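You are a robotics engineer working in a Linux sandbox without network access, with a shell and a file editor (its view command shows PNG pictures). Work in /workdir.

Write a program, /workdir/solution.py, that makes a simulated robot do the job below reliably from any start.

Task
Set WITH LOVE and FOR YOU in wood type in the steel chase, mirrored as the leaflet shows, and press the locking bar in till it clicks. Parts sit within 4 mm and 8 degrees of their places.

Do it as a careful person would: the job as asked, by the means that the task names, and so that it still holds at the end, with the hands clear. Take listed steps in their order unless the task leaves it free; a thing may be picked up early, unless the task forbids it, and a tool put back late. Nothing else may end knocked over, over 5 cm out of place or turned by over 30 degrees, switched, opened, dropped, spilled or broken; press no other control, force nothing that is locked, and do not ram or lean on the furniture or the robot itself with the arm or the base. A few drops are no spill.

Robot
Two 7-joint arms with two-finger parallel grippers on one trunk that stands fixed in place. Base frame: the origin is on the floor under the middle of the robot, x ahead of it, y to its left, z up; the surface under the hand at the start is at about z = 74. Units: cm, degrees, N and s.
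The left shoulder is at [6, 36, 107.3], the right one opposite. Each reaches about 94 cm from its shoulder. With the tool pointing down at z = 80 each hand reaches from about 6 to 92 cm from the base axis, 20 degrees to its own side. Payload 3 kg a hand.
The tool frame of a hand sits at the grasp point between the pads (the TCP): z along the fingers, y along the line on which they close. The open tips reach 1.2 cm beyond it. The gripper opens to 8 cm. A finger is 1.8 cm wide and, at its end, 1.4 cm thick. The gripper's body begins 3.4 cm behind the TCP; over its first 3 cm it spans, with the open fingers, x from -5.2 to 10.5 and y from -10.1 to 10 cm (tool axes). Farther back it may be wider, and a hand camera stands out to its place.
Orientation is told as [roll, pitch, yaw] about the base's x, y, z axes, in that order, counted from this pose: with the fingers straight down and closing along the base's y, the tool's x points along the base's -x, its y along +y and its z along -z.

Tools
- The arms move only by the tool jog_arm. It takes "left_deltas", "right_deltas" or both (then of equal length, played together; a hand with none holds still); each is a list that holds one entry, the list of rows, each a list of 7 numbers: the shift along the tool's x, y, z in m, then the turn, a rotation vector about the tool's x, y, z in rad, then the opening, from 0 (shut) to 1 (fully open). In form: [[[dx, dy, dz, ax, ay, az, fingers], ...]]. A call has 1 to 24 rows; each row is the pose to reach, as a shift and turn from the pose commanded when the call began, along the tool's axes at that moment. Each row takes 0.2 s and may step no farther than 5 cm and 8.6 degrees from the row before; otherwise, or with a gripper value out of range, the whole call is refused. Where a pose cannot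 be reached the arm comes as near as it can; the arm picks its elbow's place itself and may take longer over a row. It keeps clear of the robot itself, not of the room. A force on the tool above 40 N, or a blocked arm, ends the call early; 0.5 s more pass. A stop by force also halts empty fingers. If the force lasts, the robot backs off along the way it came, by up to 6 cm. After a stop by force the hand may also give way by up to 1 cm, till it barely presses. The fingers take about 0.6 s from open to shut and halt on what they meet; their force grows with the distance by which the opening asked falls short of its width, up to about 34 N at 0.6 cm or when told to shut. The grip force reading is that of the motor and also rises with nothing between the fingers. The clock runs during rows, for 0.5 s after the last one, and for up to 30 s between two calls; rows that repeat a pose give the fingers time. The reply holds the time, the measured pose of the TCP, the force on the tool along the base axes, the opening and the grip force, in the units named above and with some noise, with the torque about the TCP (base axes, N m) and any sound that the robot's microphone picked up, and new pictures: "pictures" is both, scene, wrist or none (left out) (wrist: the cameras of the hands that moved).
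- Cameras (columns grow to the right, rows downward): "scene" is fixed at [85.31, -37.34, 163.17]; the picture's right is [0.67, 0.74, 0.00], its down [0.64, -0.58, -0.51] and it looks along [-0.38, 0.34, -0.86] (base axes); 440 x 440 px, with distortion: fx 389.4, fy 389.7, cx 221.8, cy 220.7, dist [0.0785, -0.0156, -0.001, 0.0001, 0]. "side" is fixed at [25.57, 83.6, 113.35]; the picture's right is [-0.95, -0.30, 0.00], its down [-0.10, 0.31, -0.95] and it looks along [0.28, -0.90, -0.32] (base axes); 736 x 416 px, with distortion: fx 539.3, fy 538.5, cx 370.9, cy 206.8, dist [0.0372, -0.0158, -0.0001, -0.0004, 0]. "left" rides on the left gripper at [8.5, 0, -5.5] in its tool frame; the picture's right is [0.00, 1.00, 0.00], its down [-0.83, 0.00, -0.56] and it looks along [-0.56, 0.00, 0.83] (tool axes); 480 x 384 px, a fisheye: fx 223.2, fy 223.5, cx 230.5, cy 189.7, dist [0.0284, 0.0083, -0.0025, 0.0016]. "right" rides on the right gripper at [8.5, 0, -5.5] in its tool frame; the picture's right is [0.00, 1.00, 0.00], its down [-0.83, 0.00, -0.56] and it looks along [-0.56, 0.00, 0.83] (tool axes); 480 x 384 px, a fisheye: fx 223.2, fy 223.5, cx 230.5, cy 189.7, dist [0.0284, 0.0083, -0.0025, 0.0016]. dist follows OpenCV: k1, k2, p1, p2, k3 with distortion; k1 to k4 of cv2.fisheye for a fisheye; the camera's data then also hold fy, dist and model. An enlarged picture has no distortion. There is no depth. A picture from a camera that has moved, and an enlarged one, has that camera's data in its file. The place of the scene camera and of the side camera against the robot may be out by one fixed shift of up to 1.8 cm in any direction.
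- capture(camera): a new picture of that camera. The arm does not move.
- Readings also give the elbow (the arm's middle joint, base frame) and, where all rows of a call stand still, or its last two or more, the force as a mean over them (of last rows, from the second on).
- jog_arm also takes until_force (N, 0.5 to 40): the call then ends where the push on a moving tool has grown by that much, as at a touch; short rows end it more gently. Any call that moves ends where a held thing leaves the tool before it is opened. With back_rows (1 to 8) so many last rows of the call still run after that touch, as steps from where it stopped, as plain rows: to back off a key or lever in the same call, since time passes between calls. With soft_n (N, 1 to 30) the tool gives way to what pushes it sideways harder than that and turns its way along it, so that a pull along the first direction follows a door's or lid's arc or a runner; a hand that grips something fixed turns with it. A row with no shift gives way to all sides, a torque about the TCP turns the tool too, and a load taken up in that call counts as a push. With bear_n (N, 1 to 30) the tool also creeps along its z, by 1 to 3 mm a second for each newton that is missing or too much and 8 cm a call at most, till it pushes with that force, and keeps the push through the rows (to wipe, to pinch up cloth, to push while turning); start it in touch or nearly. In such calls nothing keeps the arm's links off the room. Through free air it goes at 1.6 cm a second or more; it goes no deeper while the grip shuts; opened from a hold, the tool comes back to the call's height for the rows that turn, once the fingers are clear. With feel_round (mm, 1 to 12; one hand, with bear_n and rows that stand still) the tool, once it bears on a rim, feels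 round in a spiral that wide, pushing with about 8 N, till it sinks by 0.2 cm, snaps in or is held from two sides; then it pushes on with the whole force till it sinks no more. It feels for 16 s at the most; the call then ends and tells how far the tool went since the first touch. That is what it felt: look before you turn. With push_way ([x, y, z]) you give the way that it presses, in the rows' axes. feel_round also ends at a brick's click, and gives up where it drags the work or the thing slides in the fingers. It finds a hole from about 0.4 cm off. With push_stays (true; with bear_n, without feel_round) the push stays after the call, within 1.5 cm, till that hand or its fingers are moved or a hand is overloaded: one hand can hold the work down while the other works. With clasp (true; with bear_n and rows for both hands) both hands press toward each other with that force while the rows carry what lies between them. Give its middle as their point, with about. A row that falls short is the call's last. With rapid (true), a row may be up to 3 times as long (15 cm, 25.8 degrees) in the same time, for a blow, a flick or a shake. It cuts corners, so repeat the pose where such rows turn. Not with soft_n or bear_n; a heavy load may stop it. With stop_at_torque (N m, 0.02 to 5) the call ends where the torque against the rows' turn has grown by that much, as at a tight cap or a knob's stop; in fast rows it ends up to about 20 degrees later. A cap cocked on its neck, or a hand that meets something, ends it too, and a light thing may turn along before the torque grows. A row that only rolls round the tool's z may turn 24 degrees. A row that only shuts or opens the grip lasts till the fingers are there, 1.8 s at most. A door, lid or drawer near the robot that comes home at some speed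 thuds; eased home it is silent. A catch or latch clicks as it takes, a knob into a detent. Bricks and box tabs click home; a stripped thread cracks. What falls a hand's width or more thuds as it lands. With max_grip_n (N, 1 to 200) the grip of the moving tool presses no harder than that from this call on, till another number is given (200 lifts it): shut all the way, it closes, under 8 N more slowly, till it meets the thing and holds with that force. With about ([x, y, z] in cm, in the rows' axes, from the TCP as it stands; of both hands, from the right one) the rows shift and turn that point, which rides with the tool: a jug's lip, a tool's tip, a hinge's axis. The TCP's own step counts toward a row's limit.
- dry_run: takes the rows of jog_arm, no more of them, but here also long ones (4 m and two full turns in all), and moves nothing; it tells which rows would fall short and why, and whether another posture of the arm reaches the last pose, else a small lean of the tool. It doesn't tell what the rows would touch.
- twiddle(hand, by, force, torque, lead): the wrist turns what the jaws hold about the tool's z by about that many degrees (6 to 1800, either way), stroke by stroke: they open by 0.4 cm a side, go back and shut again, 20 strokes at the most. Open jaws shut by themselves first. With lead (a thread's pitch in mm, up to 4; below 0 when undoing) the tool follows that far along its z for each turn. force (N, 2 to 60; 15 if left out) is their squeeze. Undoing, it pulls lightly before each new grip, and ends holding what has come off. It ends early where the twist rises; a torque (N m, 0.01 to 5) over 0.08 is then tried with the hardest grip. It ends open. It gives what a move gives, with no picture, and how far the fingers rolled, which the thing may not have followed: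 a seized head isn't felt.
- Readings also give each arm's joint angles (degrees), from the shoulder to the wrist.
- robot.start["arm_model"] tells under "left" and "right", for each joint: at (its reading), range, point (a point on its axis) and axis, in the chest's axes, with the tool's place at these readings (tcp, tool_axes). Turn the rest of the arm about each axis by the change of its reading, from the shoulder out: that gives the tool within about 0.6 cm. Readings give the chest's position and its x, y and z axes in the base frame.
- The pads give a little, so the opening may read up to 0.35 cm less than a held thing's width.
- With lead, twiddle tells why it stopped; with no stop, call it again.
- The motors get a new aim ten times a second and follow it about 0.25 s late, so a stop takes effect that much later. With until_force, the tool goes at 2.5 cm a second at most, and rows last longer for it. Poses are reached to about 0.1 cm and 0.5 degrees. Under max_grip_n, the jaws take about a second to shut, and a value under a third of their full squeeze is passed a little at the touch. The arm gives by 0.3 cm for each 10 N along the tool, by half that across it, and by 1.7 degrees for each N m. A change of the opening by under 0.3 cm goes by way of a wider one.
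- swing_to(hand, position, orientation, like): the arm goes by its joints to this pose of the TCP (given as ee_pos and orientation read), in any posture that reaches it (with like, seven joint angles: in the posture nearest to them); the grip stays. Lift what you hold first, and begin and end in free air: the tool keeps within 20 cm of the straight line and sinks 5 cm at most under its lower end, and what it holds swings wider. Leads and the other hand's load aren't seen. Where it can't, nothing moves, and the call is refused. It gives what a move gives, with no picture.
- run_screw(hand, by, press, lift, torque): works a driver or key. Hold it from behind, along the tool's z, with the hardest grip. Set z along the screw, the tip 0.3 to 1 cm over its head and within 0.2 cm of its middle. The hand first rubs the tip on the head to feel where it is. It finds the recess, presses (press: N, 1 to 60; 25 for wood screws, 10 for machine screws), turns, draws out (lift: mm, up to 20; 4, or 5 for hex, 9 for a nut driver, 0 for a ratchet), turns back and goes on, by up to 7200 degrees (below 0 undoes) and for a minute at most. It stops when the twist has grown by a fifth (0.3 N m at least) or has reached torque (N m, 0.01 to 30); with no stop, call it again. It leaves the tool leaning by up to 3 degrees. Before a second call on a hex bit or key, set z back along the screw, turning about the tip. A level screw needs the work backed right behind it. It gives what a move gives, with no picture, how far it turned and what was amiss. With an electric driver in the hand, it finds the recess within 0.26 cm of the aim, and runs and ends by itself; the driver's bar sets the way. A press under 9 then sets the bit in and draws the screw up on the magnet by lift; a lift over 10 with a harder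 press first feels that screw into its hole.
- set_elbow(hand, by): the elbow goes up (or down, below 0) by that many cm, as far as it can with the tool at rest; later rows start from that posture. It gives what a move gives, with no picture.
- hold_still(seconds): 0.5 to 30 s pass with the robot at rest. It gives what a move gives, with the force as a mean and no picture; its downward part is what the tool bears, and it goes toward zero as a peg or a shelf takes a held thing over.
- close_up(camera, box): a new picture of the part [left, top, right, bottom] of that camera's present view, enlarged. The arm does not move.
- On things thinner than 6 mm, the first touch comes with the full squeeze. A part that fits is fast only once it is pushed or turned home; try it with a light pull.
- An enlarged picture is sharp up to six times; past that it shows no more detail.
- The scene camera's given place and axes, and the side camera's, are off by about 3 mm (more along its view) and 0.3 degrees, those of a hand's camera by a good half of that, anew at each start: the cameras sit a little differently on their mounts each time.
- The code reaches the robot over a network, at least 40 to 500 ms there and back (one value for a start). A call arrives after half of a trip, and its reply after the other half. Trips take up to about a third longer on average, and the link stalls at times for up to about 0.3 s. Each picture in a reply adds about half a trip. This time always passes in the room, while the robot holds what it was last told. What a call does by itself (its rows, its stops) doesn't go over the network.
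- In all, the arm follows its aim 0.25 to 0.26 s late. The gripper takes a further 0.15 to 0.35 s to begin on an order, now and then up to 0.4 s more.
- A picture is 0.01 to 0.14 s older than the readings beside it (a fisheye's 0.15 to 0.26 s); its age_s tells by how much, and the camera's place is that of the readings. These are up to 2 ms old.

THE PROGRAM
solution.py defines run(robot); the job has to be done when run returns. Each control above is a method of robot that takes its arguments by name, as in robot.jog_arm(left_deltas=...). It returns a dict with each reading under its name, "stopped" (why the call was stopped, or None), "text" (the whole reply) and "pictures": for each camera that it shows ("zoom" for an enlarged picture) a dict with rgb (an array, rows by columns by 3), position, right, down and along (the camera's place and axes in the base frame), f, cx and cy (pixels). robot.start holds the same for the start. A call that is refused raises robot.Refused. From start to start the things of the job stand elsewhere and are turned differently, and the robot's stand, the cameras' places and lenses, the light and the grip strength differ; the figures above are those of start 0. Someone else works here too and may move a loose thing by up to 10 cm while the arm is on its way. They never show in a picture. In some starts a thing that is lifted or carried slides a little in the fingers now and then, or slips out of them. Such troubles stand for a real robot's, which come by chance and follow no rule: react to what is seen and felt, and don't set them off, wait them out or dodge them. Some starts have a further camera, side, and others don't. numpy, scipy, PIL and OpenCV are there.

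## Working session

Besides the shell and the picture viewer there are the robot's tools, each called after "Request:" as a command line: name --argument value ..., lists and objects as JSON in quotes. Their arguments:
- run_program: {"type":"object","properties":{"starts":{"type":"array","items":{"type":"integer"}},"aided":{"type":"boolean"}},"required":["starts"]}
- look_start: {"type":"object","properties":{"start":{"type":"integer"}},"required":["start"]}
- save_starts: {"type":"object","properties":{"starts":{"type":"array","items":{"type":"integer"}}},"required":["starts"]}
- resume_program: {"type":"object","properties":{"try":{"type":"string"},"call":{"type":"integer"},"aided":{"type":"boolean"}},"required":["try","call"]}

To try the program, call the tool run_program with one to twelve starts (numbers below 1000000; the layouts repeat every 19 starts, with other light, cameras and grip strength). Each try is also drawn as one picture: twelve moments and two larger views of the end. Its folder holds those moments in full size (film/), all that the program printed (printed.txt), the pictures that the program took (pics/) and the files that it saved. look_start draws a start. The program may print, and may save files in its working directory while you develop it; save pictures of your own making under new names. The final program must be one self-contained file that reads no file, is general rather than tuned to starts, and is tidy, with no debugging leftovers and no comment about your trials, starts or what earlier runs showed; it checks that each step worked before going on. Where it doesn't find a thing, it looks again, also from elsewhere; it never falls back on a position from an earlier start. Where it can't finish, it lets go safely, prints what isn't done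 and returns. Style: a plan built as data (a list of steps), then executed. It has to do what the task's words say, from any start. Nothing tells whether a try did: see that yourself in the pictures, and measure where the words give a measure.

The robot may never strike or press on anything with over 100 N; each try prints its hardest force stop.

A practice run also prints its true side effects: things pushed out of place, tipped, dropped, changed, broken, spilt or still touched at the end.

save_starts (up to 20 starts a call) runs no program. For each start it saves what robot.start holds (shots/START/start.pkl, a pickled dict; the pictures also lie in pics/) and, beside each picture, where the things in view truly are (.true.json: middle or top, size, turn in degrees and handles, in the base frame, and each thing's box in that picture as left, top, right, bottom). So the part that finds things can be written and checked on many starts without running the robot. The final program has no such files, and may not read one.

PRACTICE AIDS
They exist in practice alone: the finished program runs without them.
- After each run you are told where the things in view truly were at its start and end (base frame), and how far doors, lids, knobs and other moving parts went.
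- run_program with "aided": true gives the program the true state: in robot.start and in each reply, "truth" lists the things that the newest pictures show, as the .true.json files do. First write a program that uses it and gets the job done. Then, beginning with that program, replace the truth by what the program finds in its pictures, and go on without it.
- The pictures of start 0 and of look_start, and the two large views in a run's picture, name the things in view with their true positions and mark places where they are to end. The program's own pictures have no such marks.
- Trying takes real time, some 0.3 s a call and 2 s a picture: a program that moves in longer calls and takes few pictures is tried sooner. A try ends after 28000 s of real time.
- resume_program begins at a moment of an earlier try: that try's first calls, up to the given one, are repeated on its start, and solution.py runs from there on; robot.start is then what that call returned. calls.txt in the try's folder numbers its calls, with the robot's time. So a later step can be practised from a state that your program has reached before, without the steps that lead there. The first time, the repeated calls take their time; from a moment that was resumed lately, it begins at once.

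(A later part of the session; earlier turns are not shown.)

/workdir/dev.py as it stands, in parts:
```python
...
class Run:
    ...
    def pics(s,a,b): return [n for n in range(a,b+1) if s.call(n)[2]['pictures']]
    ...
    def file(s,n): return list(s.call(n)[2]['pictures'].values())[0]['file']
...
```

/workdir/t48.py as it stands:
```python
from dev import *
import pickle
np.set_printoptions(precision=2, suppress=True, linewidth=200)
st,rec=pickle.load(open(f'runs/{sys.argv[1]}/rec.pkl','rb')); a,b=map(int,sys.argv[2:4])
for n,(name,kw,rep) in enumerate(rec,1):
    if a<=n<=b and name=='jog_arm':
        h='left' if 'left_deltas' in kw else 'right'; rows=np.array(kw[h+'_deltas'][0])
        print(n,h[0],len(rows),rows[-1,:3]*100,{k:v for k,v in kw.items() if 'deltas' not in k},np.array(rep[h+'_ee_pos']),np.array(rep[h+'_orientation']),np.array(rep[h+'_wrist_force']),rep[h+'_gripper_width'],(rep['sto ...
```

Request:
run_program --starts '[48,110,111,112,113,114,115,116]'

```text
start 48: the program ran to its end; ended at 1486 s after 1122 calls; force stops 0; side effects: none; picture: runs/019_start48/film.png
truly, at the start (base frame, cm): spacing bar middle [44.5, -2.2, 75.5], turned 93.0 degrees; letter w block middle [33.3, 15.6, 75.2], turned -57.0 degrees; letter i block middle [59.2, -33.6, 75.2], turned -99.0 degrees; letter t block middle [67.3, -26.7, 75.2], turned 7.0 degrees; letter h block middle [57.2, 35.9, 75.2], turned 2.0 degrees; space block middle [32.5, 8.7, 75.0], turned 172.0 degrees; letter l block middle [47.8, -23.5, 76.1], turned 161.0 degrees; letter o block middle [55.3, 13.8, 76.1], turned -18.0 degrees; letter v block middle [36.6, -34.7, 75.2], turned -5.0 degrees; letter e block middle [40.0, 26.1, 76.1], turned -24.0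 degrees; heart block middle [33.4, -22.2, 75.2], turned 149.0 degrees; letter f block middle [66.7, -4.5, 75.3], turned 89.0 degrees; letter o block middle [32.6, 28.3, 75.1], turned -165.0 degrees; letter r block middle [65.0, 30.0, 75.0], turned -175.0 degrees; space block middle [61.6, 2.0, 75.9], turned 157.0 degrees; letter y block middle [35.5, 36.4, 75.2], turned 14.0 degrees
truly, at the end (base frame, cm): spacing bar middle [52.3, 5.1, 76.4], turned 88.0 degrees; letter w block middle [54.6, -7.2, 76.4], turned -90.0 degrees; letter i block middle [54.6, -4.9, 76.4], turned -90.0 degrees; letter t block middle [54.6, -3.3, 76.4], turned -90.0 degrees; letter h block middle [54.6, -1.2, 76.4], turned -90.0 degrees; space block middle [32.5, 8.7, 75.0], turned 172.0 degrees; letter l block middle [55.0, 5.3, 76.4], turned -72.0 degrees; letter o block middle [55.3, 13.8, 76.1], turned -18.0 degrees; letter v block middle [36.6, -34.7, 75.2], turned -5.0 degrees; letter e block middle [40.0, 26.1, 76.1], turned -24.0 degrees; heart block middle [33.4, -22.2, 75.2], turned 149.0 degrees; letter f block middle [66.7, -4.5, 75.3], turned 89.0 degrees; letter o block middle [32.6, 28.3, 75.1], turned -165.0 degrees; letter r block middle [65.0, 30.0, 75.0], turned -175.0 degrees; space block middle [54.6, 0.8, 76.2], turned -90.0 degrees; letter y block middle [35.5, 36.4, 75.2], turned 14.0 degrees
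Trouble: the L slipped out of the fingers.
Trouble: the space is not where it was.
Trouble: the space is not where it was.
Trouble: the space is not where it was.
Trouble: the space is not where it was.
Trouble: the space is not where it was.
Trouble: the space is not where it was.
Not in place: L, O, V, E, heart, F, O, R, space, Y, O, U, heart, locking bar.

start 110: the program ran to its end; ended at 2018 s after 1416 calls; force stops 0; side effects: none; picture: runs/019_start110/film.png
truly, at the start (base frame, cm): spacing bar middle [41.9, -11.2, 75.5], turned -89.0 degrees; letter w block middle [60.1, 22.1, 76.1], turned -45.0 degrees; letter i block middle [64.9, -16.5, 74.6], turned -49.0 degrees; letter t block middle [55.6, -38.3, 75.0], turned 104.0 degrees; letter h block middle [43.4, 23.3, 76.1], turned -24.0 degrees; space block middle [39.2, -26.5, 75.9], turned 125.0 degrees; letter l block middle [45.4, -40.9, 75.2], turned 9.0 degrees; letter o block middle [65.4, 12.3, 75.2], turned -118.0 degrees; letter v block middle [31.6, -18.8, 75.2], turned -65.0 degrees; letter e block middle [44.9, 12.6, 76.1], turned 8.0 degrees; heart block middle [36.3, -39.8, 75.2], turned -140.0 degrees; letter f block middle [74.5, -30.5, 75.2], turned 78.0 degrees; letter o block middle [39.7, 31.7, 75.2], turned -90.0 degrees; letter r block middle [54.3, 11.5, 76.1], turned 68.0 degrees; space block middle [39.2, -32.7, 75.9], turned 59.0 degrees; letter y block middle [44.3, 31.3, 75.2], turned -171.0 degrees
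truly, at the end (base frame, cm): spacing bar middle [50.2, -3.9, 75.8], turned -95.0 degrees; letter w block middle [51.6, -11.8, 76.4], turned -95.0 degrees; letter i block middle [51.8, -9.5, 76.4], turned 85.0 degrees; letter t block middle [51.9, -7.9, 76.4], turned -95.0 degrees; letter h block middle [52.1, -5.7, 76.4], turned -95.0 degrees; space block middle [52.3, -3.9, 76.2], turned -95.0 degrees; letter l block middle [52.4, -2.3, 76.4], turned -95.0 degrees; letter o block middle [47.6, -8.0, 76.4], turned 85.0 degrees; letter v block middle [52.8, 2.0, 76.4], turned -95.0 degrees; letter e block middle [52.9, 4.1, 76.4], turned -95.0 degrees; heart block middle [48.6, 4.4, 76.4], turned -95.0 degrees; letter f block middle [47.5, -10.0, 76.4], turned -95.0 degrees; letter o block middle [52.6, -0.2, 76.4], turned -95.0 degrees; letter r block middle [47.8, -5.8, 76.4], turned -95.0 degrees; space block middle [48.0, -4.1, 76.2], turned 85.0 degrees; letter y block middle [48.1, -2.3, 76.4], turned -95.0 degrees
Trouble: the L slipped out of the fingers.
Trouble: the O slipped out of the fingers.
Both lines are set and locked.

start 111: the program ran to its end; ended at 1319 s after 1106 calls; force stops 2, the hardest at 40 N; side effects: none; picture: runs/019_start111/film.png
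truly, at the start (base frame, cm): spacing bar middle [40.2, -2.3, 75.5], turned 89.0 degrees; letter w block middle [52.7, -14.5, 76.1], turned 176.0 degrees; letter i block middle [34.8, -19.5, 76.1], turned -96.0 degrees; letter t block middle [34.6, -34.1, 75.2], turned -100.0 degrees; letter h block middle [60.7, 12.4, 75.2], turned -51.0 degrees; space block middle [55.1, -24.5, 75.9], turned 161.0 degrees; letter l block middle [48.7, -28.0, 76.1], turned -132.0 degrees; letter o block middle [57.4, -0.4, 76.1], turned -152.0 degrees; letter v block middle [54.6, -36.0, 75.2], turned -123.0 degrees; letter e block middle [31.5, 26.9, 76.1], turned -68.0 degrees; heart block middle [28.4, -11.1, 75.2], turned -44.0 degrees; letter f block middle [27.4, -16.3, 75.2], turned -152.0 degrees; letter o block middle [40.6, 36.9, 75.2], turned -148.0 degrees; letter r block middle [57.0, 28.3, 76.1], turned -113.0 degrees; space block middle [61.5, -21.7, 75.0], turned 3.0 degrees; letter y block middle [62.7, 26.5, 75.2], turned 48.0 degrees
truly, at the end (base frame, cm): spacing bar middle [47.3, 0.4, 75.8], turned 90.0 degrees; letter w block middle [49.4, -7.2, 76.4], turned -90.0 degrees; letter i block middle [49.4, -4.9, 76.4], turned -90.0 degrees; letter t block middle [49.4, -3.3, 76.4], turned -90.0 degrees; letter h block middle [49.4, -1.2, 76.4], turned -90.0 degrees; space block middle [49.4, 0.6, 76.2], turned -90.0 degrees; letter l block middle [49.4, 2.3, 76.4], turned -90.0 degrees; letter o block middle [49.4, 4.4, 76.4], turned -90.0 degrees; letter v block middle [49.4, 6.6, 76.4], turned -90.0 degrees; letter e block middle [49.4, 8.7, 76.4], turned -90.0 degrees; heart block middle [45.2, 8.7, 76.4], turned -90.0 degrees; letter f block middle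 [45.2, -5.8, 76.4], turned -90.0 degrees; letter o block middle [45.2, 4.2, 76.4], turned -90.0 degrees; letter r block middle [45.2, -1.5, 76.4], turned -90.0 degrees; space block middle [45.2, 0.3, 76.2], turned 90.0 degrees; letter y block middle [45.2, 2.1, 76.4], turned -90.0 degrees
Trouble: the W is not where it was.
Trouble: the W slipped out of the fingers.
Trouble: the space slipped out of the fingers.
Both lines are set and locked.

start 112: the program ran to its end; ended at 2592 s after 1809 calls; force stops 0; side effects: none; picture: runs/019_start112/film.png
truly, at the start (base frame, cm): spacing bar middle [37.9, 0.5, 75.5], turned -89.0 degrees; letter w block middle [61.0, 3.2, 75.3], turned -110.0 degrees; letter i block middle [26.6, -23.0, 75.2], turned -158.0 degrees; letter t block middle [41.1, -22.8, 76.1], turned -57.0 degrees; letter h block middle [28.1, 9.1, 75.2], turned -65.0 degrees; space block middle [36.5, -33.3, 75.0], turned 44.0 degrees; letter l block middle [28.9, -34.3, 75.2], turned 25.0 degrees; letter o block middle [51.5, 37.8, 75.2], turned -59.0 degrees; letter v block middle [52.3, -27.4, 76.1], turned 37.0 degrees; letter e block middle [32.4, -12.4, 76.1], turned -146.0 degrees; heart block middle [36.3, -19.3, 76.1], turned -126.0 degrees; letter f block middle [26.8, -12.0, 75.2], turned 129.0 degrees; letter o block middle [57.8, 11.3, 76.1], turned -123.0 degrees; letter r block middle [37.9, 28.0, 76.1], turned 36.0 degrees; space block middle [28.1, -0.4, 75.0], turned -99.0 degrees; letter y block middle [54.7, 24.3, 76.1], turned 106.0 degrees
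truly, at the end (base frame, cm): spacing bar middle [47.4, 0.5, 75.8], turned -90.0 degrees; letter w block middle [49.4, -7.2, 76.4], turned -90.0 degrees; letter i block middle [49.4, -4.9, 76.4], turned -90.0 degrees; letter t block middle [49.4, -3.2, 76.4], turned -90.0 degrees; letter h block middle [49.4, -1.1, 76.4], turned -90.0 degrees; space block middle [49.4, 0.7, 76.2], turned 90.0 degrees; letter l block middle [49.4, 2.4, 76.4], turned -90.0 degrees; letter o block middle [45.2, -3.7, 76.4], turned -90.0 degrees; letter v block middle [49.5, 6.6, 76.4], turned -90.0 degrees; letter e block middle [49.5, 8.8, 76.4], turned -90.0 degrees; heart block middle [45.1, -7.7, 76.4], turned -90.0 degrees; letter f block middle [45.1, -5.7, 76.4], turned -90.0 degrees; letter o block middle [49.4, 4.4, 76.4], turned -90.0 degrees; letter r block middle [45.2, -1.5, 76.4], turned -90.0 degrees; space block middle [45.2, 0.3, 76.2], turned -90.0 degrees; letter y block middle [45.1, 2.1, 76.4], turned -90.0 degrees
Trouble: the W slipped out of the fingers.
Trouble: the H has slid in the fingers.
Trouble: the O slipped out of the fingers.
Trouble: the space slipped out of the fingers.
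Trouble: the U slipped out of the fingers.
Both lines are set and locked.

start 113: the program ran to its end; ended at 4134 s after 2740 calls; force stops 3, the hardest at 40 N; side effects: none; picture: runs/019_start113/film.png
truly, at the start (base frame, cm): spacing bar middle [49.5, 15.9, 75.5], turned -6.0 degrees; letter w block middle [48.8, 26.1, 76.1], turned -92.0 degrees; letter i block middle [38.7, -14.9, 76.1], turned 164.0 degrees; letter t block middle [65.2, -12.4, 75.2], turned -119.0 degrees; letter h block middle [51.4, 37.0, 75.2], turned -16.0 degrees; space block middle [31.8, -2.3, 75.0], turned 119.0 degrees; letter l block middle [49.7, -28.3, 76.1], turned -31.0 degrees; letter o block middle [31.6, 26.8, 75.2], turned 162.0 degrees; letter v block middle [48.5, -35.9, 75.2], turned 85.0 degrees; letter e block middle [33.4, 21.4, 75.2], turned -27.0 degrees; heart block middle [47.1, -23.2, 76.1], turned -106.0 degrees; letter f block middle [62.6, -35.5, 75.2], turned -60.0 degrees; letter o block middle [65.9, 16.6, 75.2], turned -96.0 degrees; letter r block middle [66.4, 25.3, 75.2], turned 34.0 degrees; space block middle [36.8, -30.2, 75.9], turned -143.0 degrees; letter y block middle [33.5, 15.4, 75.2], turned -110.0 degrees
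truly, at the end (base frame, cm): spacing bar middle [53.0, 0.8, 75.8], turned -88.0 degrees; letter w block middle [55.8, -6.9, 76.4], turned -88.0 degrees; letter i block middle [55.8, -4.6, 76.4], turned -88.0 degrees; letter t block middle [55.2, -3.0, 76.4], turned -88.0 degrees; letter h block middle [55.1, -0.9, 76.4], turned -88.0 degrees; space block middle [50.8, 0.6, 76.2], turned 92.0 degrees; letter l block middle [55.5, 2.6, 76.4], turned -89.0 degrees; letter o block middle [51.0, -3.3, 76.4], turned 92.0 degrees; letter v block middle [55.5, 6.8, 76.4], turned -89.0 degrees; letter e block middle [55.4, 8.9, 76.4], turned -88.0 degrees; heart block middle [50.5, 8.9, 76.4], turned -88.0 degrees; letter f block middle [51.1, -5.6, 76.4], turned -88.0 degrees; letter o block middle [50.7, 4.5, 76.4], turned 92.0 degrees; letter r block middle [50.8, -1.1, 76.4], turned -88.0 degrees; space block middle [55.5, 0.9, 76.2], turned -89.0 degrees; letter y block middle [50.8, 2.4, 76.4], turned -88.0 degrees
Trouble: the space slipped out of the fingers.
Trouble: the left hand met something on its way.
Trouble: the right arm does not reach where it was sent.
Trouble: the locking bar slipped out of the fingers.
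Trouble: the fingers did not get hold of the O.
Trouble: no Y was found.
Trouble: there is no way to take hold of the I.
Trouble: there is no way to take hold of the I.
Trouble: the fingers met something on the way to the W.
Trouble: the fingers met something on the way to the W.
Trouble: the fingers met something on the way to the W.
Trouble: the fingers met something on the way to the W.
Not in place: W, I, T, H, space, L, O, V, E, heart, F, O, R, space, Y, O, U, heart, locking bar.

start 114: the program ran to its end; ended at 5207 s after 3648 calls; force stops 0; side effects: none; picture: runs/019_start114/film.png
truly, at the start (base frame, cm): spacing bar middle [52.9, 0.5, 75.5], turned -89.0 degrees; letter w block middle [58.0, 15.4, 76.1], turned -18.0 degrees; letter i block middle [75.6, 1.1, 74.6], turned 73.0 degrees; letter t block middle [63.9, -36.3, 75.2], turned 170.0 degrees; letter h block middle [43.9, 12.5, 75.6], turned 82.0 degrees; space block middle [64.5, -32.9, 74.7], turned -151.0 degrees; letter l block middle [45.6, -15.3, 76.1], turned 113.0 degrees; letter o block middle [51.9, 36.2, 75.2], turned -180.0 degrees; letter v block middle [53.3, -32.3, 75.2], turned 10.0 degrees; letter e block middle [41.8, -2.9, 75.2], turned -118.0 degrees; heart block middle [69.9, -21.0, 76.1], turned -51.0 degrees; letter f block middle [41.5, -10.6, 75.2], turned 56.0 degrees; letter o block middle [61.5, 26.7, 76.1], turned 82.0 degrees; letter r block middle [43.2, 24.6, 75.2], turned -40.0 degrees; space block middle [75.7, -1.7, 75.0], turned 177.0 degrees; letter y block middle [41.7, 7.0, 75.2], turned -62.0 degrees
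truly, at the end (base frame, cm): spacing bar middle [62.2, 0.5, 75.8], turned -90.0 degrees; letter w block middle [64.3, -7.1, 76.4], turned -90.0 degrees; letter i block middle [64.3, -4.9, 76.4], turned -90.0 degrees; letter t block middle [64.3, -3.2, 76.4], turned -90.0 degrees; letter h block middle [64.3, -1.1, 76.4], turned -90.0 degrees; space block middle [60.1, 0.4, 76.2], turned -90.0 degrees; letter l block middle [64.3, 2.3, 76.4], turned -90.0 degrees; letter o block middle [60.1, 4.3, 76.4], turned -90.0 degrees; letter v block middle [64.3, 6.6, 76.4], turned -90.0 degrees; letter e block middle [64.3, 8.8, 76.4], turned -90.0 degrees; heart block middle [60.1, -7.7, 76.4], turned -90.0 degrees; letter f block middle [60.1, -5.7, 76.4], turned -90.0 degrees; letter o block middle [64.3, 4.4, 76.4], turned -90.0 degrees; letter r block middle [60.1, -1.4, 76.4], turned -90.0 degrees; space block middle [64.3, 0.7, 76.2], turned 90.0 degrees; letter y block middle [60.1, 2.2, 76.4], turned -90.0 degrees
Trouble: the T slipped out of the fingers.
Trouble: the T could not be taken up the right way.
Trouble: the T could not be taken up the right way.
Trouble: the T could not be taken up the right way.
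Trouble: the space slipped out of the fingers.
Trouble: the U is not where it was.
Trouble: the U is not where it was.
Trouble: the U is not where it was.
Trouble: the U is not where it was.
Trouble: the U is not where it was.
Trouble: the U is not where it was.
Both lines are set and locked.

start 115: the program ran to its end; ended at 2115 s after 1701 calls; force stops 1, the hardest at 40 N; side effects: none; picture: runs/019_start115/film.png
truly, at the start (base frame, cm): spacing bar middle [27.2, -8.0, 74.6], turned -99.0 degrees; letter w block middle [36.1, 11.8, 76.1], turned 74.0 degrees; letter i block middle [56.7, -33.6, 76.1], turned 173.0 degrees; letter t block middle [51.6, -40.4, 76.1], turned 169.0 degrees; letter h block middle [59.7, -1.6, 75.2], turned -10.0 degrees; space block middle [37.0, -0.8, 75.9], turned 102.0 degrees; letter l block middle [42.0, -45.5, 75.2], turned -70.0 degrees; letter o block middle [53.8, 18.0, 76.1], turned 163.0 degrees; letter v block middle [28.0, -21.8, 75.2], turned -165.0 degrees; letter e block middle [39.5, -12.4, 76.1], turned 147.0 degrees; heart block middle [39.9, -39.4, 76.1], turned 89.0 degrees; letter f block middle [54.4, -29.5, 76.1], turned 72.0 degrees; letter o block middle [61.6, 16.9, 75.2], turned 65.0 degrees; letter r block middle [48.3, 9.4, 76.1], turned 127.0 degrees; space block middle [61.9, -34.7, 75.0], turned -64.0 degrees; letter y block middle [54.3, 8.7, 76.1], turned 83.0 degrees
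truly, at the end (base frame, cm): spacing bar middle [47.3, -9.5, 75.8], turned -90.0 degrees; letter w block middle [49.3, -17.2, 76.4], turned -90.0 degrees; letter i block middle [49.3, -14.9, 76.4], turned -90.0 degrees; letter t block middle [49.3, -13.3, 76.4], turned -90.0 degrees; letter h block middle [49.3, -11.2, 76.4], turned -90.0 degrees; space block middle [49.3, -9.4, 76.2], turned 90.0 degrees; letter l block middle [49.3, -7.7, 76.4], turned -90.0 degrees; letter o block middle [49.4, -5.7, 76.4], turned 90.0 degrees; letter v block middle [49.4, -3.5, 76.4], turned -90.0 degrees; letter e block middle [49.4, -1.2, 76.4], turned -90.0 degrees; heart block middle [45.1, -17.7, 76.4], turned -90.0 degrees; letter f block middle [45.1, -15.7, 76.4], turned -90.0 degrees; letter o block middle [45.2, -5.8, 76.4], turned -90.0 degrees; letter r block middle [45.2, -11.5, 76.4], turned -90.0 degrees; space block middle [45.2, -9.7, 76.2], turned 90.0 degrees; letter y block middle [45.2, -8.0, 76.4], turned -90.0 degrees
Trouble: the O slipped out of the fingers.
Trouble: the heart slipped out of the fingers.
Both lines are set and locked.

start 116: the program ran to its end; ended at 2097 s after 1363 calls; force stops 2, the hardest at 40 N; side effects: none; picture: runs/019_start116/film.png
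truly, at the start (base frame, cm): spacing bar middle [42.9, -4.5, 75.5], turned -89.0 degrees; letter w block middle [58.6, 23.7, 76.1], turned 118.0 degrees; letter i block middle [32.7, -3.0, 75.2], turned -9.0 degrees; letter t block middle [62.4, -32.8, 76.1], turned 137.0 degrees; letter h block middle [46.2, 27.6, 75.7], turned 43.0 degrees; space block middle [35.7, 10.2, 75.9], turned -6.0 degrees; letter l block middle [38.2, -3.8, 76.1], turned 135.0 degrees; letter o block middle [40.3, 28.9, 75.1], turned -22.0 degrees; letter v block middle [31.6, -23.6, 75.2], turned -22.0 degrees; letter e block middle [32.5, -10.4, 75.3], turned 101.0 degrees; heart block middle [36.6, -20.1, 76.1], turned -45.0 degrees; letter f block middle [33.8, -38.1, 75.2], turned 67.0 degrees; letter o block middle [43.1, -19.3, 76.1], turned -5.0 degrees; letter r block middle [56.5, 33.3, 75.2], turned 119.0 degrees; space block middle [56.0, -35.1, 75.9], turned -115.0 degrees; letter y block middle [49.0, 15.6, 76.1], turned 96.0 degrees
truly, at the end (base frame, cm): spacing bar middle [52.2, -4.5, 75.8], turned -90.0 degrees; letter w block middle [54.3, -12.2, 76.4], turned -90.0 degrees; letter i block middle [54.3, -9.9, 76.4], turned 90.0 degrees; letter t block middle [54.3, -8.3, 76.4], turned -90.0 degrees; letter h block middle [54.3, -6.2, 76.4], turned -90.0 degrees; space block middle [54.3, -4.4, 76.2], turned 90.0 degrees; letter l block middle [54.3, -2.7, 76.4], turned -90.0 degrees; letter o block middle [50.1, -8.6, 76.4], turned -90.0 degrees; letter v block middle [54.2, 1.6, 76.4], turned -90.0 degrees; letter e block middle [54.2, 3.7, 76.4], turned -90.0 degrees; heart block middle [50.1, -12.7, 76.4], turned -90.0 degrees; letter f block middle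 [50.1, -10.7, 76.4], turned -90.0 degrees; letter o block middle [54.3, -0.7, 76.4], turned 90.0 degrees; letter r block middle [50.0, -6.5, 76.4], turned -90.0 degrees; space block middle [50.1, -4.7, 76.2], turned -90.0 degrees; letter y block middle [50.1, -3.0, 76.4], turned -90.0 degrees
Trouble: the T slipped out of the fingers.
Trouble: the L slipped out of the fingers.
Both lines are set and locked.
```

```bash
cd /workdir; for r in runs/019_*; do echo "$r: $(grep -E 'TEST DROP|!!|40 N|STOP.*40' $r/log.txt | sed 's/^\[ *\([0-9]*\) [^]]*\] *\(!! \)\?/\1:/' | sed 's/ out of the fingers//; s/ in the fingers//; s/the //; s/np.float64//g; s/\([0-9]\.[0-9]\)[0-9]*/\1/g' | tr '\n' ';' | cut -c1-520)"; done; cat lq
```

```text
runs/019_start110: 467:TEST DROP ((1.7), -1.1, 4.5);473:L slipped;915:TEST DROP ((-0.6), -1.1, 4.5);921:O slipped;
runs/019_start111: 167:W is not where it was;253:TEST DROP ((1.4), 1.8, 4.5);259:jog {} [50.0 -6.2 78.7] [-0.1  0.  90.4] F [-0.3 -0.2  0.7] w 0.0 stopped in row 4 (right hand): force on the tool passed its limit at 40 N (the reading;260:W slipped;502:TEST DROP ((1.6), 1.1, 4.5);508:jog {} [49.8  1.8 78.4] [-0.3 -0.2 90.3] F [-0.4 -0.8  0.9] w 1.3 stopped in row 4 (right hand): force on the tool passed its limit at 40 N (the reading;509:space slipped;
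runs/019_start112: 275:TEST DROP ((-0.4), 0.4, 4.5);281:W slipped;559:H has slid;840:O slipped;1216:TEST DROP ((0.3), 1.3, 4.5);1222:space slipped;1533:U slipped;
runs/019_start113: 375:TEST DROP ((2.5), 2.1, 4.5);381:space slipped;382:jog {} [54.1   3.1 78.9] [  0.1   0.1 -87.2] F [-1.6 -0.1  3.1] w 1.4 stopped in row 2 (left hand): force on the tool passed its limit at 40 N (the readings;494:right arm does not reach where it was sent;1263:TEST DROP (-0.1, -1.1, 4.5);1269:jog {} [58.4  0.3 79.2] [-0.1 -0.1 -2.9] F [ 0.5 -1.2  2.8] w 0.0 stopped in row 4 (right hand): force on the tool passed its limit at 40 N (the reading;1270:locking bar slipped;1426:jog {} [49.7 -4.8 78.6] [ -0.2 -30.2  62.
runs/019_start114: 422:TEST DROP ((2.5), -0.0, 4.5);428:T slipped;829:T could not be taken up the right way;1220:T could not be taken up the right way;1805:T could not be taken up the right way;2437:TEST DROP ((-0.2), -1.5, 4.5);2443:space slipped;2614:U is not where it was;2788:U is not where it was;2896:U is not where it was;3002:U is not where it was;3109:U is not where it was;3216:U is not where it was;
runs/019_start115: 1067:TEST DROP ((-1.9), 2.2, 4.5);1073:jog {} [44.6 -4.7 79.7] [ -0.2   0.2 -90.1] F [1.2 0.1 1.2] w 1.3 stopped in row 4 (left hand): force on the tool passed its limit at 40 N (the readings;1074:O slipped;1419:TEST DROP ((0.6), -0.6, 4.5);1425:heart slipped;
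runs/019_start116: 291:TEST DROP ((1.5), -0.0, 4.5);297:jog {} [55.0 -7.3 78.8 ] [ 0.  -0.1 90.2] F [-0.2 -0.2 -0.3] w 0.0 stopped in row 4 (right hand): force on the tool passed its limit at 40 N (the reading;298:T slipped;445:TEST DROP ((2.2), 0.8, 4.5);451:jog {} [55.1 -1.7 78.9] [ 0.1  0.  90. ] F [ 0.  -0.3  1. ] w 0.1 stopped in row 4 (right hand): force on the tool passed its limit at 40 N (the reading;452:L slipped;
runs/019_start48: 374:TEST DROP ((0.8), -0.0, 4.5);380:L slipped;597:space is not where it was;700:space is not where it was;807:space is not where it was;910:space is not where it was;1016:space is not where it was;1121:space is not where it was;
#!/bin/bash
# lq RUN FROM_CALL TO_CALL [width]: condensed log between two calls
python3 - "$@" <<'P'
import sys,re
run,a,b=sys.argv[1],int(sys.argv[2]),int(sys.argv[3]); w=int(sys.argv[4]) if len(sys.argv)>4 else 130
for l in open(f'runs/{run}/log.txt'):
    m=re.match(r'\[ *(\d+) +[\d.]+\] *(.*)',l)
    if not m or not a<=int(m[1])<=b: continue
    t=m[2]
    if re.match(r'(dry |> confirm|! |mat |> clear|> inspect|chase fit|> stage|wiggle ->)',t) or t.startswith('jog') and 'stopped' not in t: continue
    t=re.sub(r'stopped in row (\d+).*',r'STOP\1',t); t=re.sub(r' +',' ',t); t=re.sub(r' (roll|lean)-?0\.\d| tilt0| in chase \[.*?\]|\{.until_force.: ','',t); t=re.sub(r'(\.\d)\d',r'\1',t); t=re.sub(r'(yaw-?\d+)\.\d',r'\1',t)
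    print(m[1],t[:w])
P
```

View /workdir/runs/019_start48/film.png

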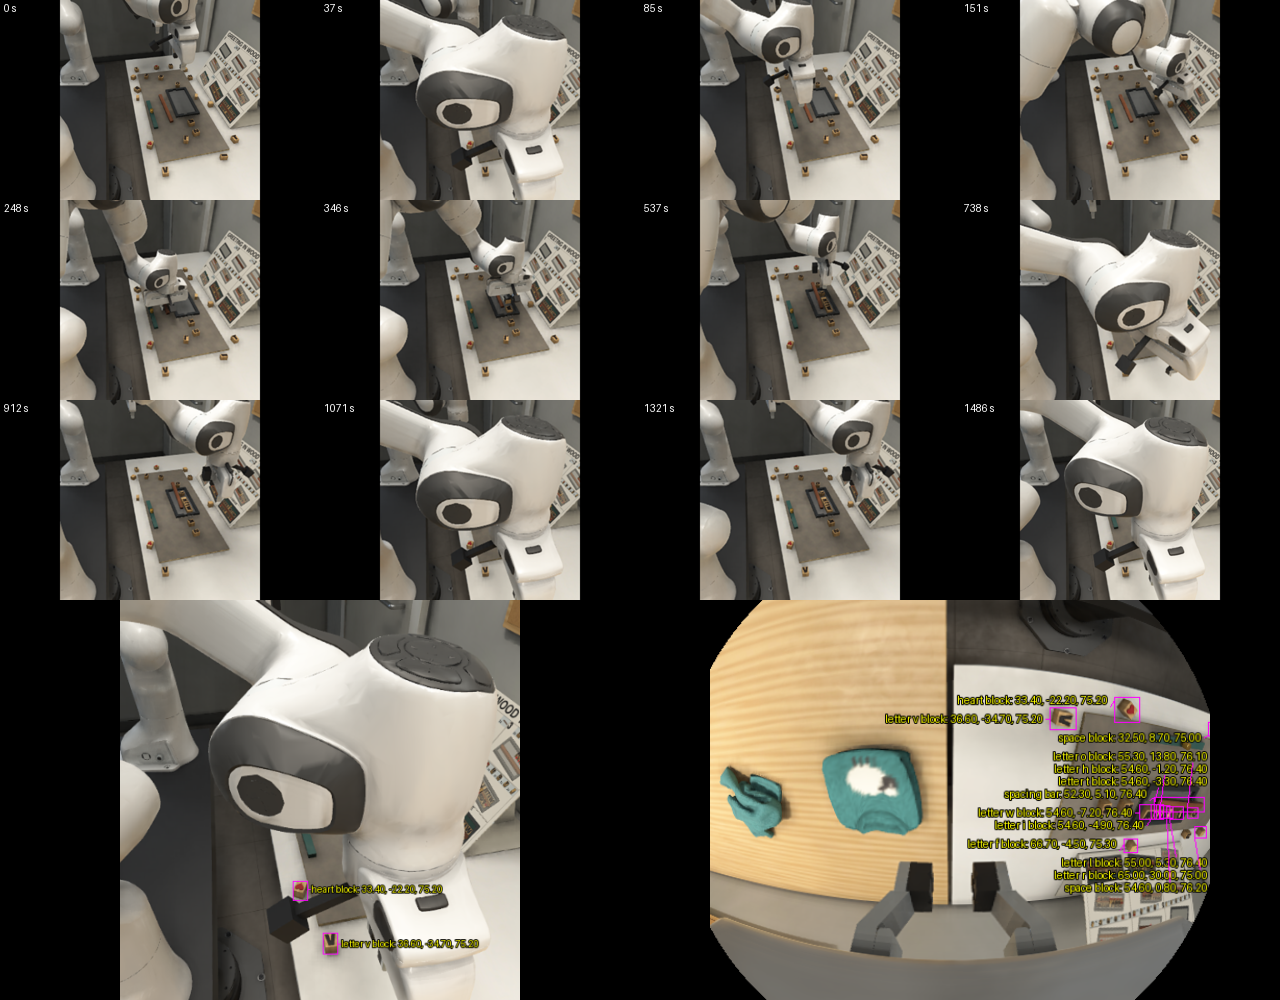

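```bash
cd /workdir && ./lq 019_start48 372 702 200 | cut -c1-215 | head -60
```

```text
372 in hand: moved [-0.1 0.0 0.0] [0. 0.0 0. ] w 2.4 mf 0.0 0.0346938775510205
374 TEST DROP (np.float64(0.849618670766374), -0.0463972531867032, 4.5)
380 !! the L slipped out of the fingers
380 > measure_chase
414 chase [53.3 0.5 76.1] 0.01501355892812036 [(array([-0.0, -0.0, 0.1 ]), array([-0.1, 0.0, -0.2 ])), (array([-0.0, -0.1, -0.2 ]), array([ 0. , 0.0, -0.0]))]
424 inspect sp 0.0,0.0 0; W -0.0,-0.0 -0; I -0.0,-0.1 0; T -0.0,-0.0 -0; H -0.1,-0.2 -0; sp -0.1,0.1 0 mf [0.0, 0.0, 0.0, 0.2, 0.2, 0.4, 0.0, 0.0, 0.0, 0.0, 0.3, 0.4, 0.4, 0.0, 0.0, 0.0, 0.0, 0.3, 0.4, 0.
424 > look_into_place L
427 = False [0.5, 0.6, 0.5, 0.6, 0.6, 0.6]
427 > survey
451 spacing bar@[52.3 0.6 75.8] yaw90
451 W@[54.5 -7.1 76.2] yaw-89
451 I@[54.5 -4.9 76.2] yaw-89
451 T@[54.6 -3.2 76.2] yaw-90
451 H@[54.5 -1.1 76.2] yaw-90
451 space@[54.5 0.7 76.2] yaw-89
451 space@[54.9 5.6 76.2] yaw104
451 ==== STEP 6 L [1.3 1.9]
451 > survey
473 > study O@[55.3 13.8 75.9] yaw162
485 = [O@[55.3 13.8 75.9] yaw161] mf 0.1
485 > study Y@[35.5 36.4 75.0] yaw14
503 = [Y@[35.5 36.4 75.0] yaw14] mf 0.0
503 > study O@[47.9 22.8 75.9] yaw-115
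515 = [O@[47.8 22.8 75.9] yaw-115] mf 0.0
515 > study E@[40.0 26.1 75.9] yaw-23
529 = [E@[39.9 26.0 75.9] yaw-24] mf 0.0
529 > study S@[ 52.9 -20.9 75.9] yaw-83
543 = [S@[ 52.9 -20.8 75.9] yaw-83] mf 0.0
543 > study U@[64.9 20.6 75.0] yaw3
558 = [U@[64.8 20.6 75.0] yaw2] mf 0.0
558 > study heart@[ 33.4 -22.1 75.0] yaw148
573 = [heart@[ 33.4 -22.1 75.0] yaw148] mf 0.0
573 > study heart@[48.0 36.3 75.0] yaw123
588 = [heart@[48.0 36.4 75.0] yaw122] mf 0.0
595 > pick right space@[54.9 5.6 76.2] yaw104 take [54.9 5.6 76.7] yaw14 open2.4 leave [41.3 8.6 76.4] yaw-180
597 !! the space is not where it was
597 > measure_chase
631 chase [53.3 0.5 76.1] 0.01501355892812036 [(array([-0.0, -0.0, 0.1 ]), array([-0.1, 0.0, -0.2 ])), (array([-0.0, -0.1, -0.2 ]), array([ 0. , 0.0, -0.0]))]
647 inspect sp 0.0,0.0 0; W 0.0,-0.0 -0; I 0.0,0.0 0; T 0.0,-0.0 -0; H 0.0,-0.0 0; sp 0.0,0.0 0; sp -0.1,0.2 1 mf [0.0, 0.0, 0.0, 0.1, 0.5, 0.4, 0.0, 0.0, 0.0, 0.1, 0.3, 0.4, 0.3, 0.0, 0.0, 0.0, 0.0, 0.3,
647 > look_into_place L
650 = False [0.6, 0.6, 0.5, 0.6, 0.6, 0.6]
650 > survey
671 O@[55.3 13.8 75.9] yaw161
671 Y@[35.5 36.4 75.0] yaw14
671 O@[47.8 22.8 75.9] yaw-115
671 E@[39.9 26.0 75.9] yaw-24
671 S@[ 52.9 -20.8 75.9] yaw-83
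671 U@[64.8 20.6 75.0] yaw2
671 heart@[ 33.4 -22.1 75.0] yaw148
671 heart@[48.0 36.4 75.0] yaw122
671 ==== STEP 6 L [1.3 1.9]
671 > survey
698 > pick left space@[54.8 5.8 76.2] yaw105 take [54.8 5.8 76.7] yaw15 open1.8 leave [41.3 8.6 76.4] yaw-180
700 !! the space is not where it was
700 > measure_chase
```

```bash
cd /workdir && ./lq 019_start48 100 215 200 | cut -c1-200 | tail -22; ls runs/019_start48/film; sed -n 40,110p dev.py
```

```text
165 T@[ 67.3 -26.7 75.0] yaw7
165 U@[64.9 20.6 75.0] yaw3
165 H@[57.2 35.8 75.0] yaw2
165 W@[33.3 15.6 75.0] yaw-57
165 I@[ 59.1 -33.5 75.0] yaw-99
165 heart@[ 33.4 -22.1 75.0] yaw148
165 heart@[48.0 36.3 75.0] yaw123
165 V@[ 36.5 -34.6 75.0] yaw-5
165 E@[66.5 -4.4 75.2] tilt90 yaw-90 rivF(1),E(1)
165 O@[32.6 28.2 75.1] tilt90 yaw-31 rivR(1),U(1),U(1)
165 R@[64.9 30.0 75.0] tilt90 yaw-173 rivR(1)
165 ==== STEP 0 spacing bar [-0.9 0. ]
168 > pick right spacing bar@[44.6 -2.0 75.5] yaw92 take [44.7 -3.0 76.4] yaw-267 open2.2 leave [52.3 -0.4 76.7] yaw-270
172 = True spacing bar@[44.4 -2.0 75.5] yaw93 mf 0.0
184 in hand: moved [-0.0 0.0 0. ] [0. 0.1 0.2] w 1.5 mf 0.4 0.454054054054054
185 DROPS {6: (np.float64(0.849618670766374), -0.0463972531867032, 4.5), 7: (np.float64(0.4372066417367856), -2.42470766047656, 4.5)}
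189 jog 3.0} [52.3 -0.3 77.4] [ 0. -0.6 90.2] F [0.5 0. 0.6] w 1.5 STOP14
190 wiggle from 0.8 at [-0.0 0.0 0.8 ]
201 = True spacing bar@[52.3 0.6 75.8] yaw90 mf 0.3
201 ==== STEP 1 W [ 1.3 -7.6]
204 > pick left W@[33.3 15.6 75.0] yaw-57 take [33.3 15.6 76.6] yaw-57 open4.1 leave [54.6 -7.1 77.8] yaw-90
206 = True W@[33.3 15.5 75.0] yaw-57 mf 0.0
00_0s.png
01_37s.png
02_85s.png
03_151s.png
04_248s.png
05_346s.png
06_537s.png
07_738s.png
08_912s.png
09_1071s.png
10_1321s.png
11_1486s.png
    C,L=survey(s); E=eyes_of(s)
    V=[]
    for t,h,f in L:
        v=sol.View(load(f),E[h],8.0); v.tag=t; v.hand=h; v.file=f; V.append(v)
    ch=sol.spot_chase(V[0],76.1)
    for h in E: E[h].tint=sol.mat_colour([v for v in V if v.hand==h and v.tag=='S1f'][0],ch)
    CV=[v for v in V if v.tag[0]=='C']
    ch,q=sol.fit_chase(CV,ch,(0.8,0.6),False)
    ch,q=sol.fit_chase(CV,ch,(0.6,0.5,0.3,0.2,0.12,0.1,0.1),True,*([1e-3] if pin else []))
    return V,ch,q,E

def overlay(v,pose,edges,mat,reach=0.15,k=2):
    import sol
    im=cv2.resize(v.rgb[:,:,::-1],None,fx=k,fy=k,interpolation=cv2.INTER_CUBIC)
    P,A,g=sol.probe(v,mat,pose,edges,reach)
    for p,a,d in zip(P,A,g):
        u=(v.project(p)+.5)*k-.5; w=(v.project(p+a*d)+.5)*k-.5
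        cv2.circle(im,tuple(np.round(u).astype(int)),1,(0,255,0),-1); cv2.circle(im,tuple(np.round(w).astype(int)),1,(0,0,255),-1)
    return im
def cached(s):
    import pickle,os,sol
    C,L=survey(s); E=eyes_of(s); f=f'w/cal{s}.pkl'
    if not os.path.exists(f):
        V,ch,q,E=views_of(s,True); pickle.dump((ch.p,ch.R,{h:(e.error.p,e.error.R,e.tint) for h,e in E.items()}),open(f,'wb'))
    p,R,cal=pickle.load(open(f,'rb')); V=[]
    for h,(a,b,t) in cal.items(): E[h].error=sol.Pose(a,b); E[h].tint=t
    for t,h,f in L:
        v=sol.View(load(f),E[h],8.0); v.tag=t; v.hand=h; v.file=f; V.append(v)
    return V,sol.Pose(p,R),E

def recorded(run):
    """start, list of (name, kwargs, reply) with picture files attached; call n is rec[n-1-offset]"""
    import pickle
    st,rec=pickle.load(open(f'runs/{run}/rec.pkl','rb'))
    fs=sorted((f for f in glob.glob(f'runs/{run}/pics/*.png') if '/000_' not in f),key=lambda f:int(f.split('/')[-1].split('_')[0]))
    ps=[p for r in rec for p in r[2]['pictures'].values()]
    for p,f in zip(ps[::-1],fs[::-1]): p['file']=f
    for k,p in st['pictures'].items(): p['rgb']=np.zeros((384,480,3),np.uint8)
    return st,rec
def rgb(p):
    p['rgb']=cv2.imread(p['file'])[:,:,::-1].copy(); return p
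def rich(o):
    import sol
    if isinstance(o, dict) and '__c' in o:
        d = {k: rich(v) for k, v in o.items() if k != '__c'}
        if o['__c'] == 'HandState': return d
        x = object.__new__(getattr(sol,o['__c'])); x.__dict__.update(d); return x
    if isinstance(o, (list, tuple)): return type(o)(rich(v) for v in o)
    return o
def state(run,k):
    import pickle
    s=pickle.load(open(f'runs/{run}/state{k:02d}.pkl' if k!='end' else f'runs/{run}/state_end.pkl','rb'))
    return s['n'],rich(s['bench']),{h['name']:h for h in rich(s['hands'])}
class Run:
    def __init__(s,run,k='end'):
        s.st,s.rec=recorded(run); n,s.bench,s.hands=state(run,k); s.off=state(run,'end')[0]-len(s.rec)
    def call(s,n): return s.rec[n-1-s.off]
    def pics(s,a,b): return [n for n in range(a,b+1) if s.call(n)[2]['pictures']]
    def reading(s,n):
        while 'left_ee_pos' not in s.call(n)[2]: n-=1
        return s.call(n)[2]
    def file(s,n): return list(s.call(n)[2]['pictures'].values())[0]['file']
    def view(s,n):
        import sol
        name,kw,rep=s.call(n); h=kw['camera']
        return sol.View(rgb(list(rep['pictures'].values())[0]),s.hands[h]['eye'],s.reading(n)[h+'_gripper_width'])
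def draw(v,things,k=1):
    im=cv2.resize(v.rgb[:,:,::-1],None,fx=k,fy=k,interpolation=cv2.INTER_CUBIC)
    import sol,itertools
    for t in things:
        for pose,half in t.boxes():
```

```bash
cd /workdir && cat > t54.py <<'E'
"""montage of the pictures of given calls: t54.py RUN size cols calls..."""
from dev import *
R=Run(sys.argv[1]); s=int(sys.argv[2]); cols=int(sys.argv[3]); ims=[]
for a in sys.argv[4:]:
    lo,_,hi=a.partition('-')
    for c in R.pics(int(lo),int(hi or lo)):
        im=cv2.imread(R.file(c)); k=s/max(im.shape[:2]); im=cv2.resize(im,None,fx=k,fy=k,interpolation=cv2.INTER_AREA if k<1 else cv2.INTER_CUBIC)
        o=np.zeros((s,s,3),np.uint8); o[:im.shape[0],:im.shape[1]]=im; cv2.putText(o,str(c),(3,14),0,0.5,(0,255,255),1); ims.append(o)
while len(ims)%cols: ims.append(ims[0]*0)
cv2.imwrite('w/a.png',np.vstack([np.hstack(ims[i:i+cols]) for i in range(0,len(ims),cols)])); print(len(ims))
E
python3 t54.py 019_start48 300 4 186 199-201 383-392 415-427
```

```text
16
```

View /workdir/w/a.png

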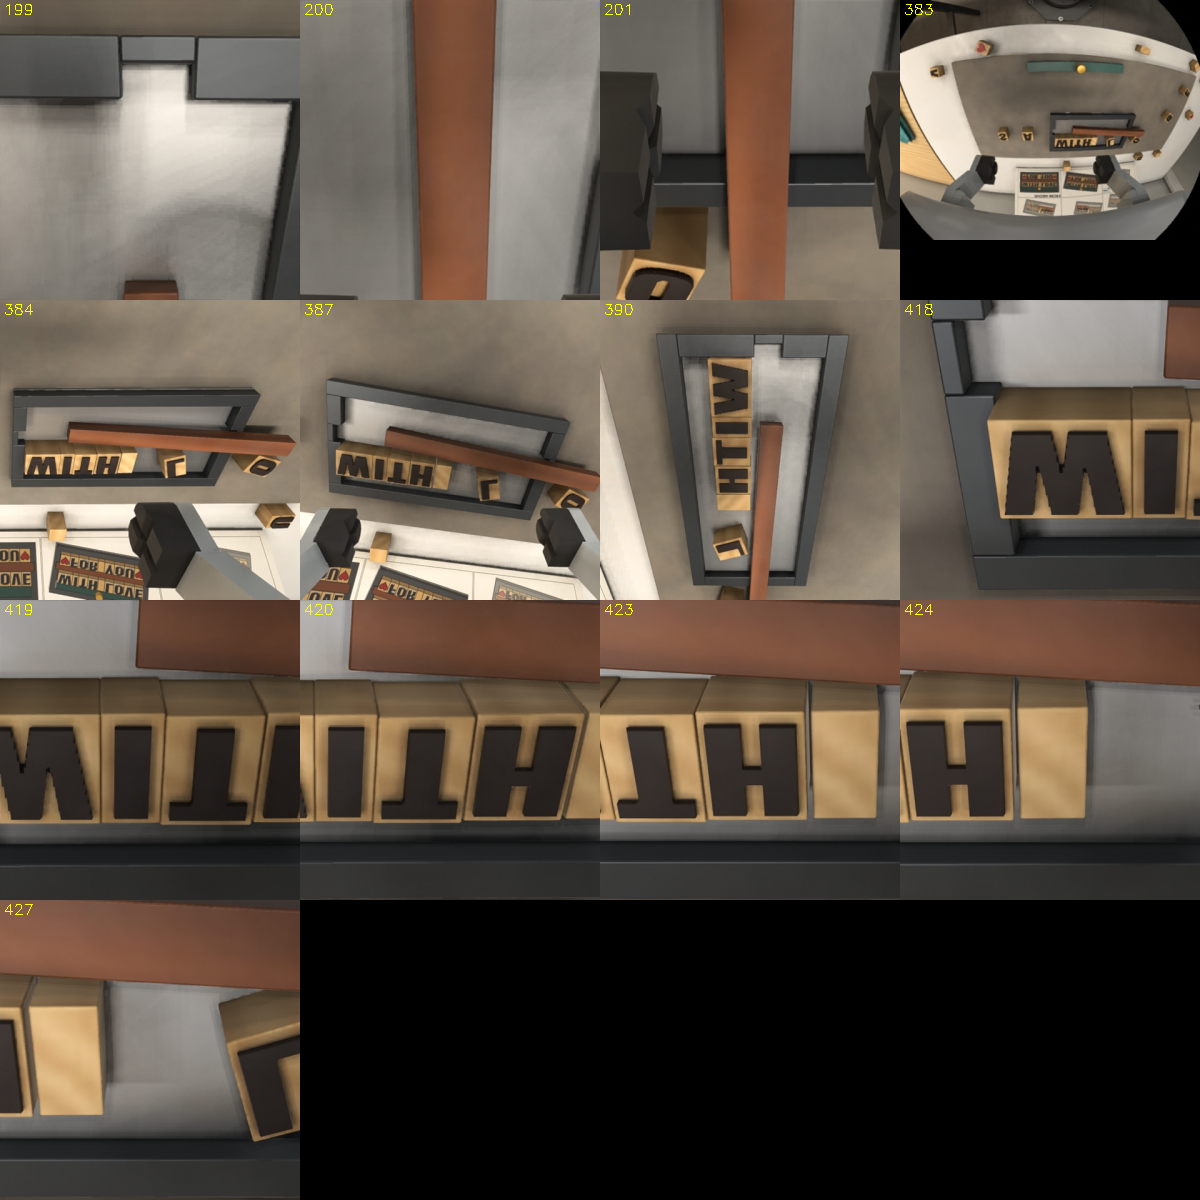

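```bash
cd /workdir && python3 t54.py 019_start48 300 4 169-186 && python3 t48.py 019_start48 170 198 | cut -c1-170; for r in runs/01[789]_*; do grep -E "in hand|= True" $r/log.txt | grep -B1 -A1 -E "in hand.* w 1\.[45]" | grep -E "bar|in hand" | head -3 | sed 's/.*mf/mf/' | cut -c1-14 | tr '\n' '|'; echo $r; done
```

```text
8
174 r 3 [-0.08  0.21  3.78] {} [44.56 -3.11 78.67] [-0.2  0.5 92.9] [0.6 0.4 0.3] 2.57 
175 r 2 [-0.01  0.01  0.02] {} [44.66 -3.13 78.58] [ 0.3  0.3 92.9] [ 0.  -0.5  0.3] 2.57 
176 r 2 [-0.02  0.05 -0.02] {} [44.54 -3.09 78.58] [ 0.3  0.3 92.9] [-1.2 -0.1 -0.2] 2.57 
177 r 9 [-0.02  0.    2.18] {'until_force': 3.0} [44.55 -3.02 76.42] [-0.1  0.1 92.9] [-0.4  0.8  0.4] 2.57 
178 r 2 [0. 0. 0.] {} [44.56 -3.03 76.43] [-0.1  0.1 92.9] [ 0.5 -0.1  0.5] 2.57 
179 r 1 [0. 0. 0.] {} [44.56 -3.03 76.43] [-0.1  0.1 92.9] [ 0.6 -0.8  1. ] 1.51 
180 r 2 [0. 0. 0.] {} [44.56 -3.03 76.43] [-0.1  0.1 92.9] [-0.1  0.2  0.1] 1.51 
181 r 6 [ 0.04  0.01 -6.  ] {} [44.63 -3.   82.33] [-0.1  0.1 92.9] [-0.3 -0.5  0.1] 1.51 
182 r 3 [-2.24 -7.93  1.16] {} [52.5  -0.34 81.34] [ 0.  -0.1 90.2] [ 0.3 -0.5 -0.3] 1.51 
186 r 3 [0.04 0.03 2.85] {} [52.36 -0.5  78.3 ] [ 0.1 -0.1 90.2] [ 0.1  0.6 -0.4] 1.51 
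187 r 2 [-0.03 -0.01 -0.05] {} [52.36 -0.49 78.32] [ 0.1 -0.1 90.2] [-0.1  1.2 -0.2] 1.51 
188 r 2 [-0.03 -0.01 -0.04] {} [52.35 -0.48 78.41] [ 0.1 -0.1 90.2] [ 0.2  0.4 -0.4] 1.51 
189 r 20 [-0.02 -0.02  1.99] {'until_force': 3.0} [52.35 -0.37 77.45] [ 0.  -0.6 90.2] [0.5 0.  0.6] 1.51 stopped in row 14 
190 r 1 [0. 0. 0.] {} [52.38 -0.4  77.52] [ 0.1 -0.2 90.1] [0.  0.5 0. ] 1.51 
191 r 8 [-0.02  0.01 -0.09] {'bear_n': 4} [52.36 -0.35 77.28] [-0.3 -0.2 90.4] [ 0.8 -0.3  2.3] 1.51 
192 r 8 [ 0.12  0.02 -0.07] {'bear_n': 4} [52.37 -0.53 77.08] [ 0.3 -0.3 90.3] [-0.6 -0.4  2.3] 1.51 
193 r 8 [-0.06 -0.03 -0.07] {'bear_n': 4} [52.36 -0.47 76.93] [-0.4 -0.1 90.4] [ 0.  -0.4  2.5] 1.51 
194 r 6 [-0.05 -0.04 -0.07] {'bear_n': 7} [52.44 -0.37 76.94] [ 0.1 -0.1 90.4] [0.  0.2 7.1] 1.51 
195 r 1 [0. 0. 0.] {} [52.42 -0.38 76.95] [ 0.2 -0.1 90.4] [ 0.2 -0.9  0.4] 1.54 
196 r 1 [0. 0. 0.] {} [52.42 -0.38 76.95] [ 0.2 -0.1 90.4] [-0.6 -0.1  0.7] 3.05 
197 r 5 [-0.  0. -2.] {} [52.36 -0.39 78.64] [ 0.3  0.4 90.5] [ 0.  -0.2 -0.7] 3.05 
198 r 2 [ 0.01 -0.   -4.  ] {} [52.37 -0.45 82.54] [ 0.2  0.4 90.5] [0.5 0.1 0.5] 3.05 
mf 0.00|mf 0.0 0.0|mf 0.00|runs/017_start12
mf 0.00|mf 0.0 0.0|mf 0.00|runs/017_start13
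mf 0.00|mf 0.12 0.125|mf 0.08|runs/017_start14
mf 0.00|mf 0.0 0.0|mf 0.00|runs/017_start15
mf 0.05|mf 0.0 0.0|mf 0.00|runs/017_start16
mf 0.00|mf 0.0 0.0|mf 0.00|runs/017_start17
mf 0.01|mf 0.0 0.0|mf 0.00|runs/017_start18
mf 0.00|mf 0.0 0.0|mf 0.00|runs/017_start43
mf 0.00|mf 0.0 0.0|mf 0.00|runs/017_start45
mf 0.00|mf 0.0 0.0|mf 0.00|runs/017_start46
mf 0.00|mf 0.0 0.0|mf 0.00|runs/017_start48
mf 0.08|mf 0.0 0.0|mf 0.08|runs/018_start100
mf 0.02|mf 0.0 0.0|mf 0.00|runs/018_start101
mf 0.03|mf 0.26 0.2564|mf 0.00|runs/018_start102
mf 0.00|mf 0.0 0.0|mf 0.00|runs/018_start103
mf 0.00|mf 0.0 0.0|mf 0.00|runs/018_start104
mf 0.00|mf 0.0 0.0|mf 0.00|runs/018_start105
mf 0.00|mf 0.0 0.0|mf 0.00|runs/018_start106
mf 0.08|mf 0.0 0.0|mf 0.08|runs/018_start48
mf 0.00|mf 0.0 0.0|mf 0.00|runs/019_start110
mf 0.00|mf 0.0 0.0|mf 0.00|runs/019_start111
mf 0.00|mf 0.0 0.0|mf 0.00|runs/019_start112
mf 0.00|mf 0.11 0.1052|mf 0.00|runs/019_start113
mf 0.00|mf 0.0 0.0|mf 0.00|runs/019_start114
mf 0.00|mf 0.0 0.0|mf 0.00|runs/019_start115
mf 0.00|mf 0.0 0.0|mf 0.00|runs/019_start116
mf 0.00|mf 0.41 0.4054|mf 0.31|runs/019_start48
```

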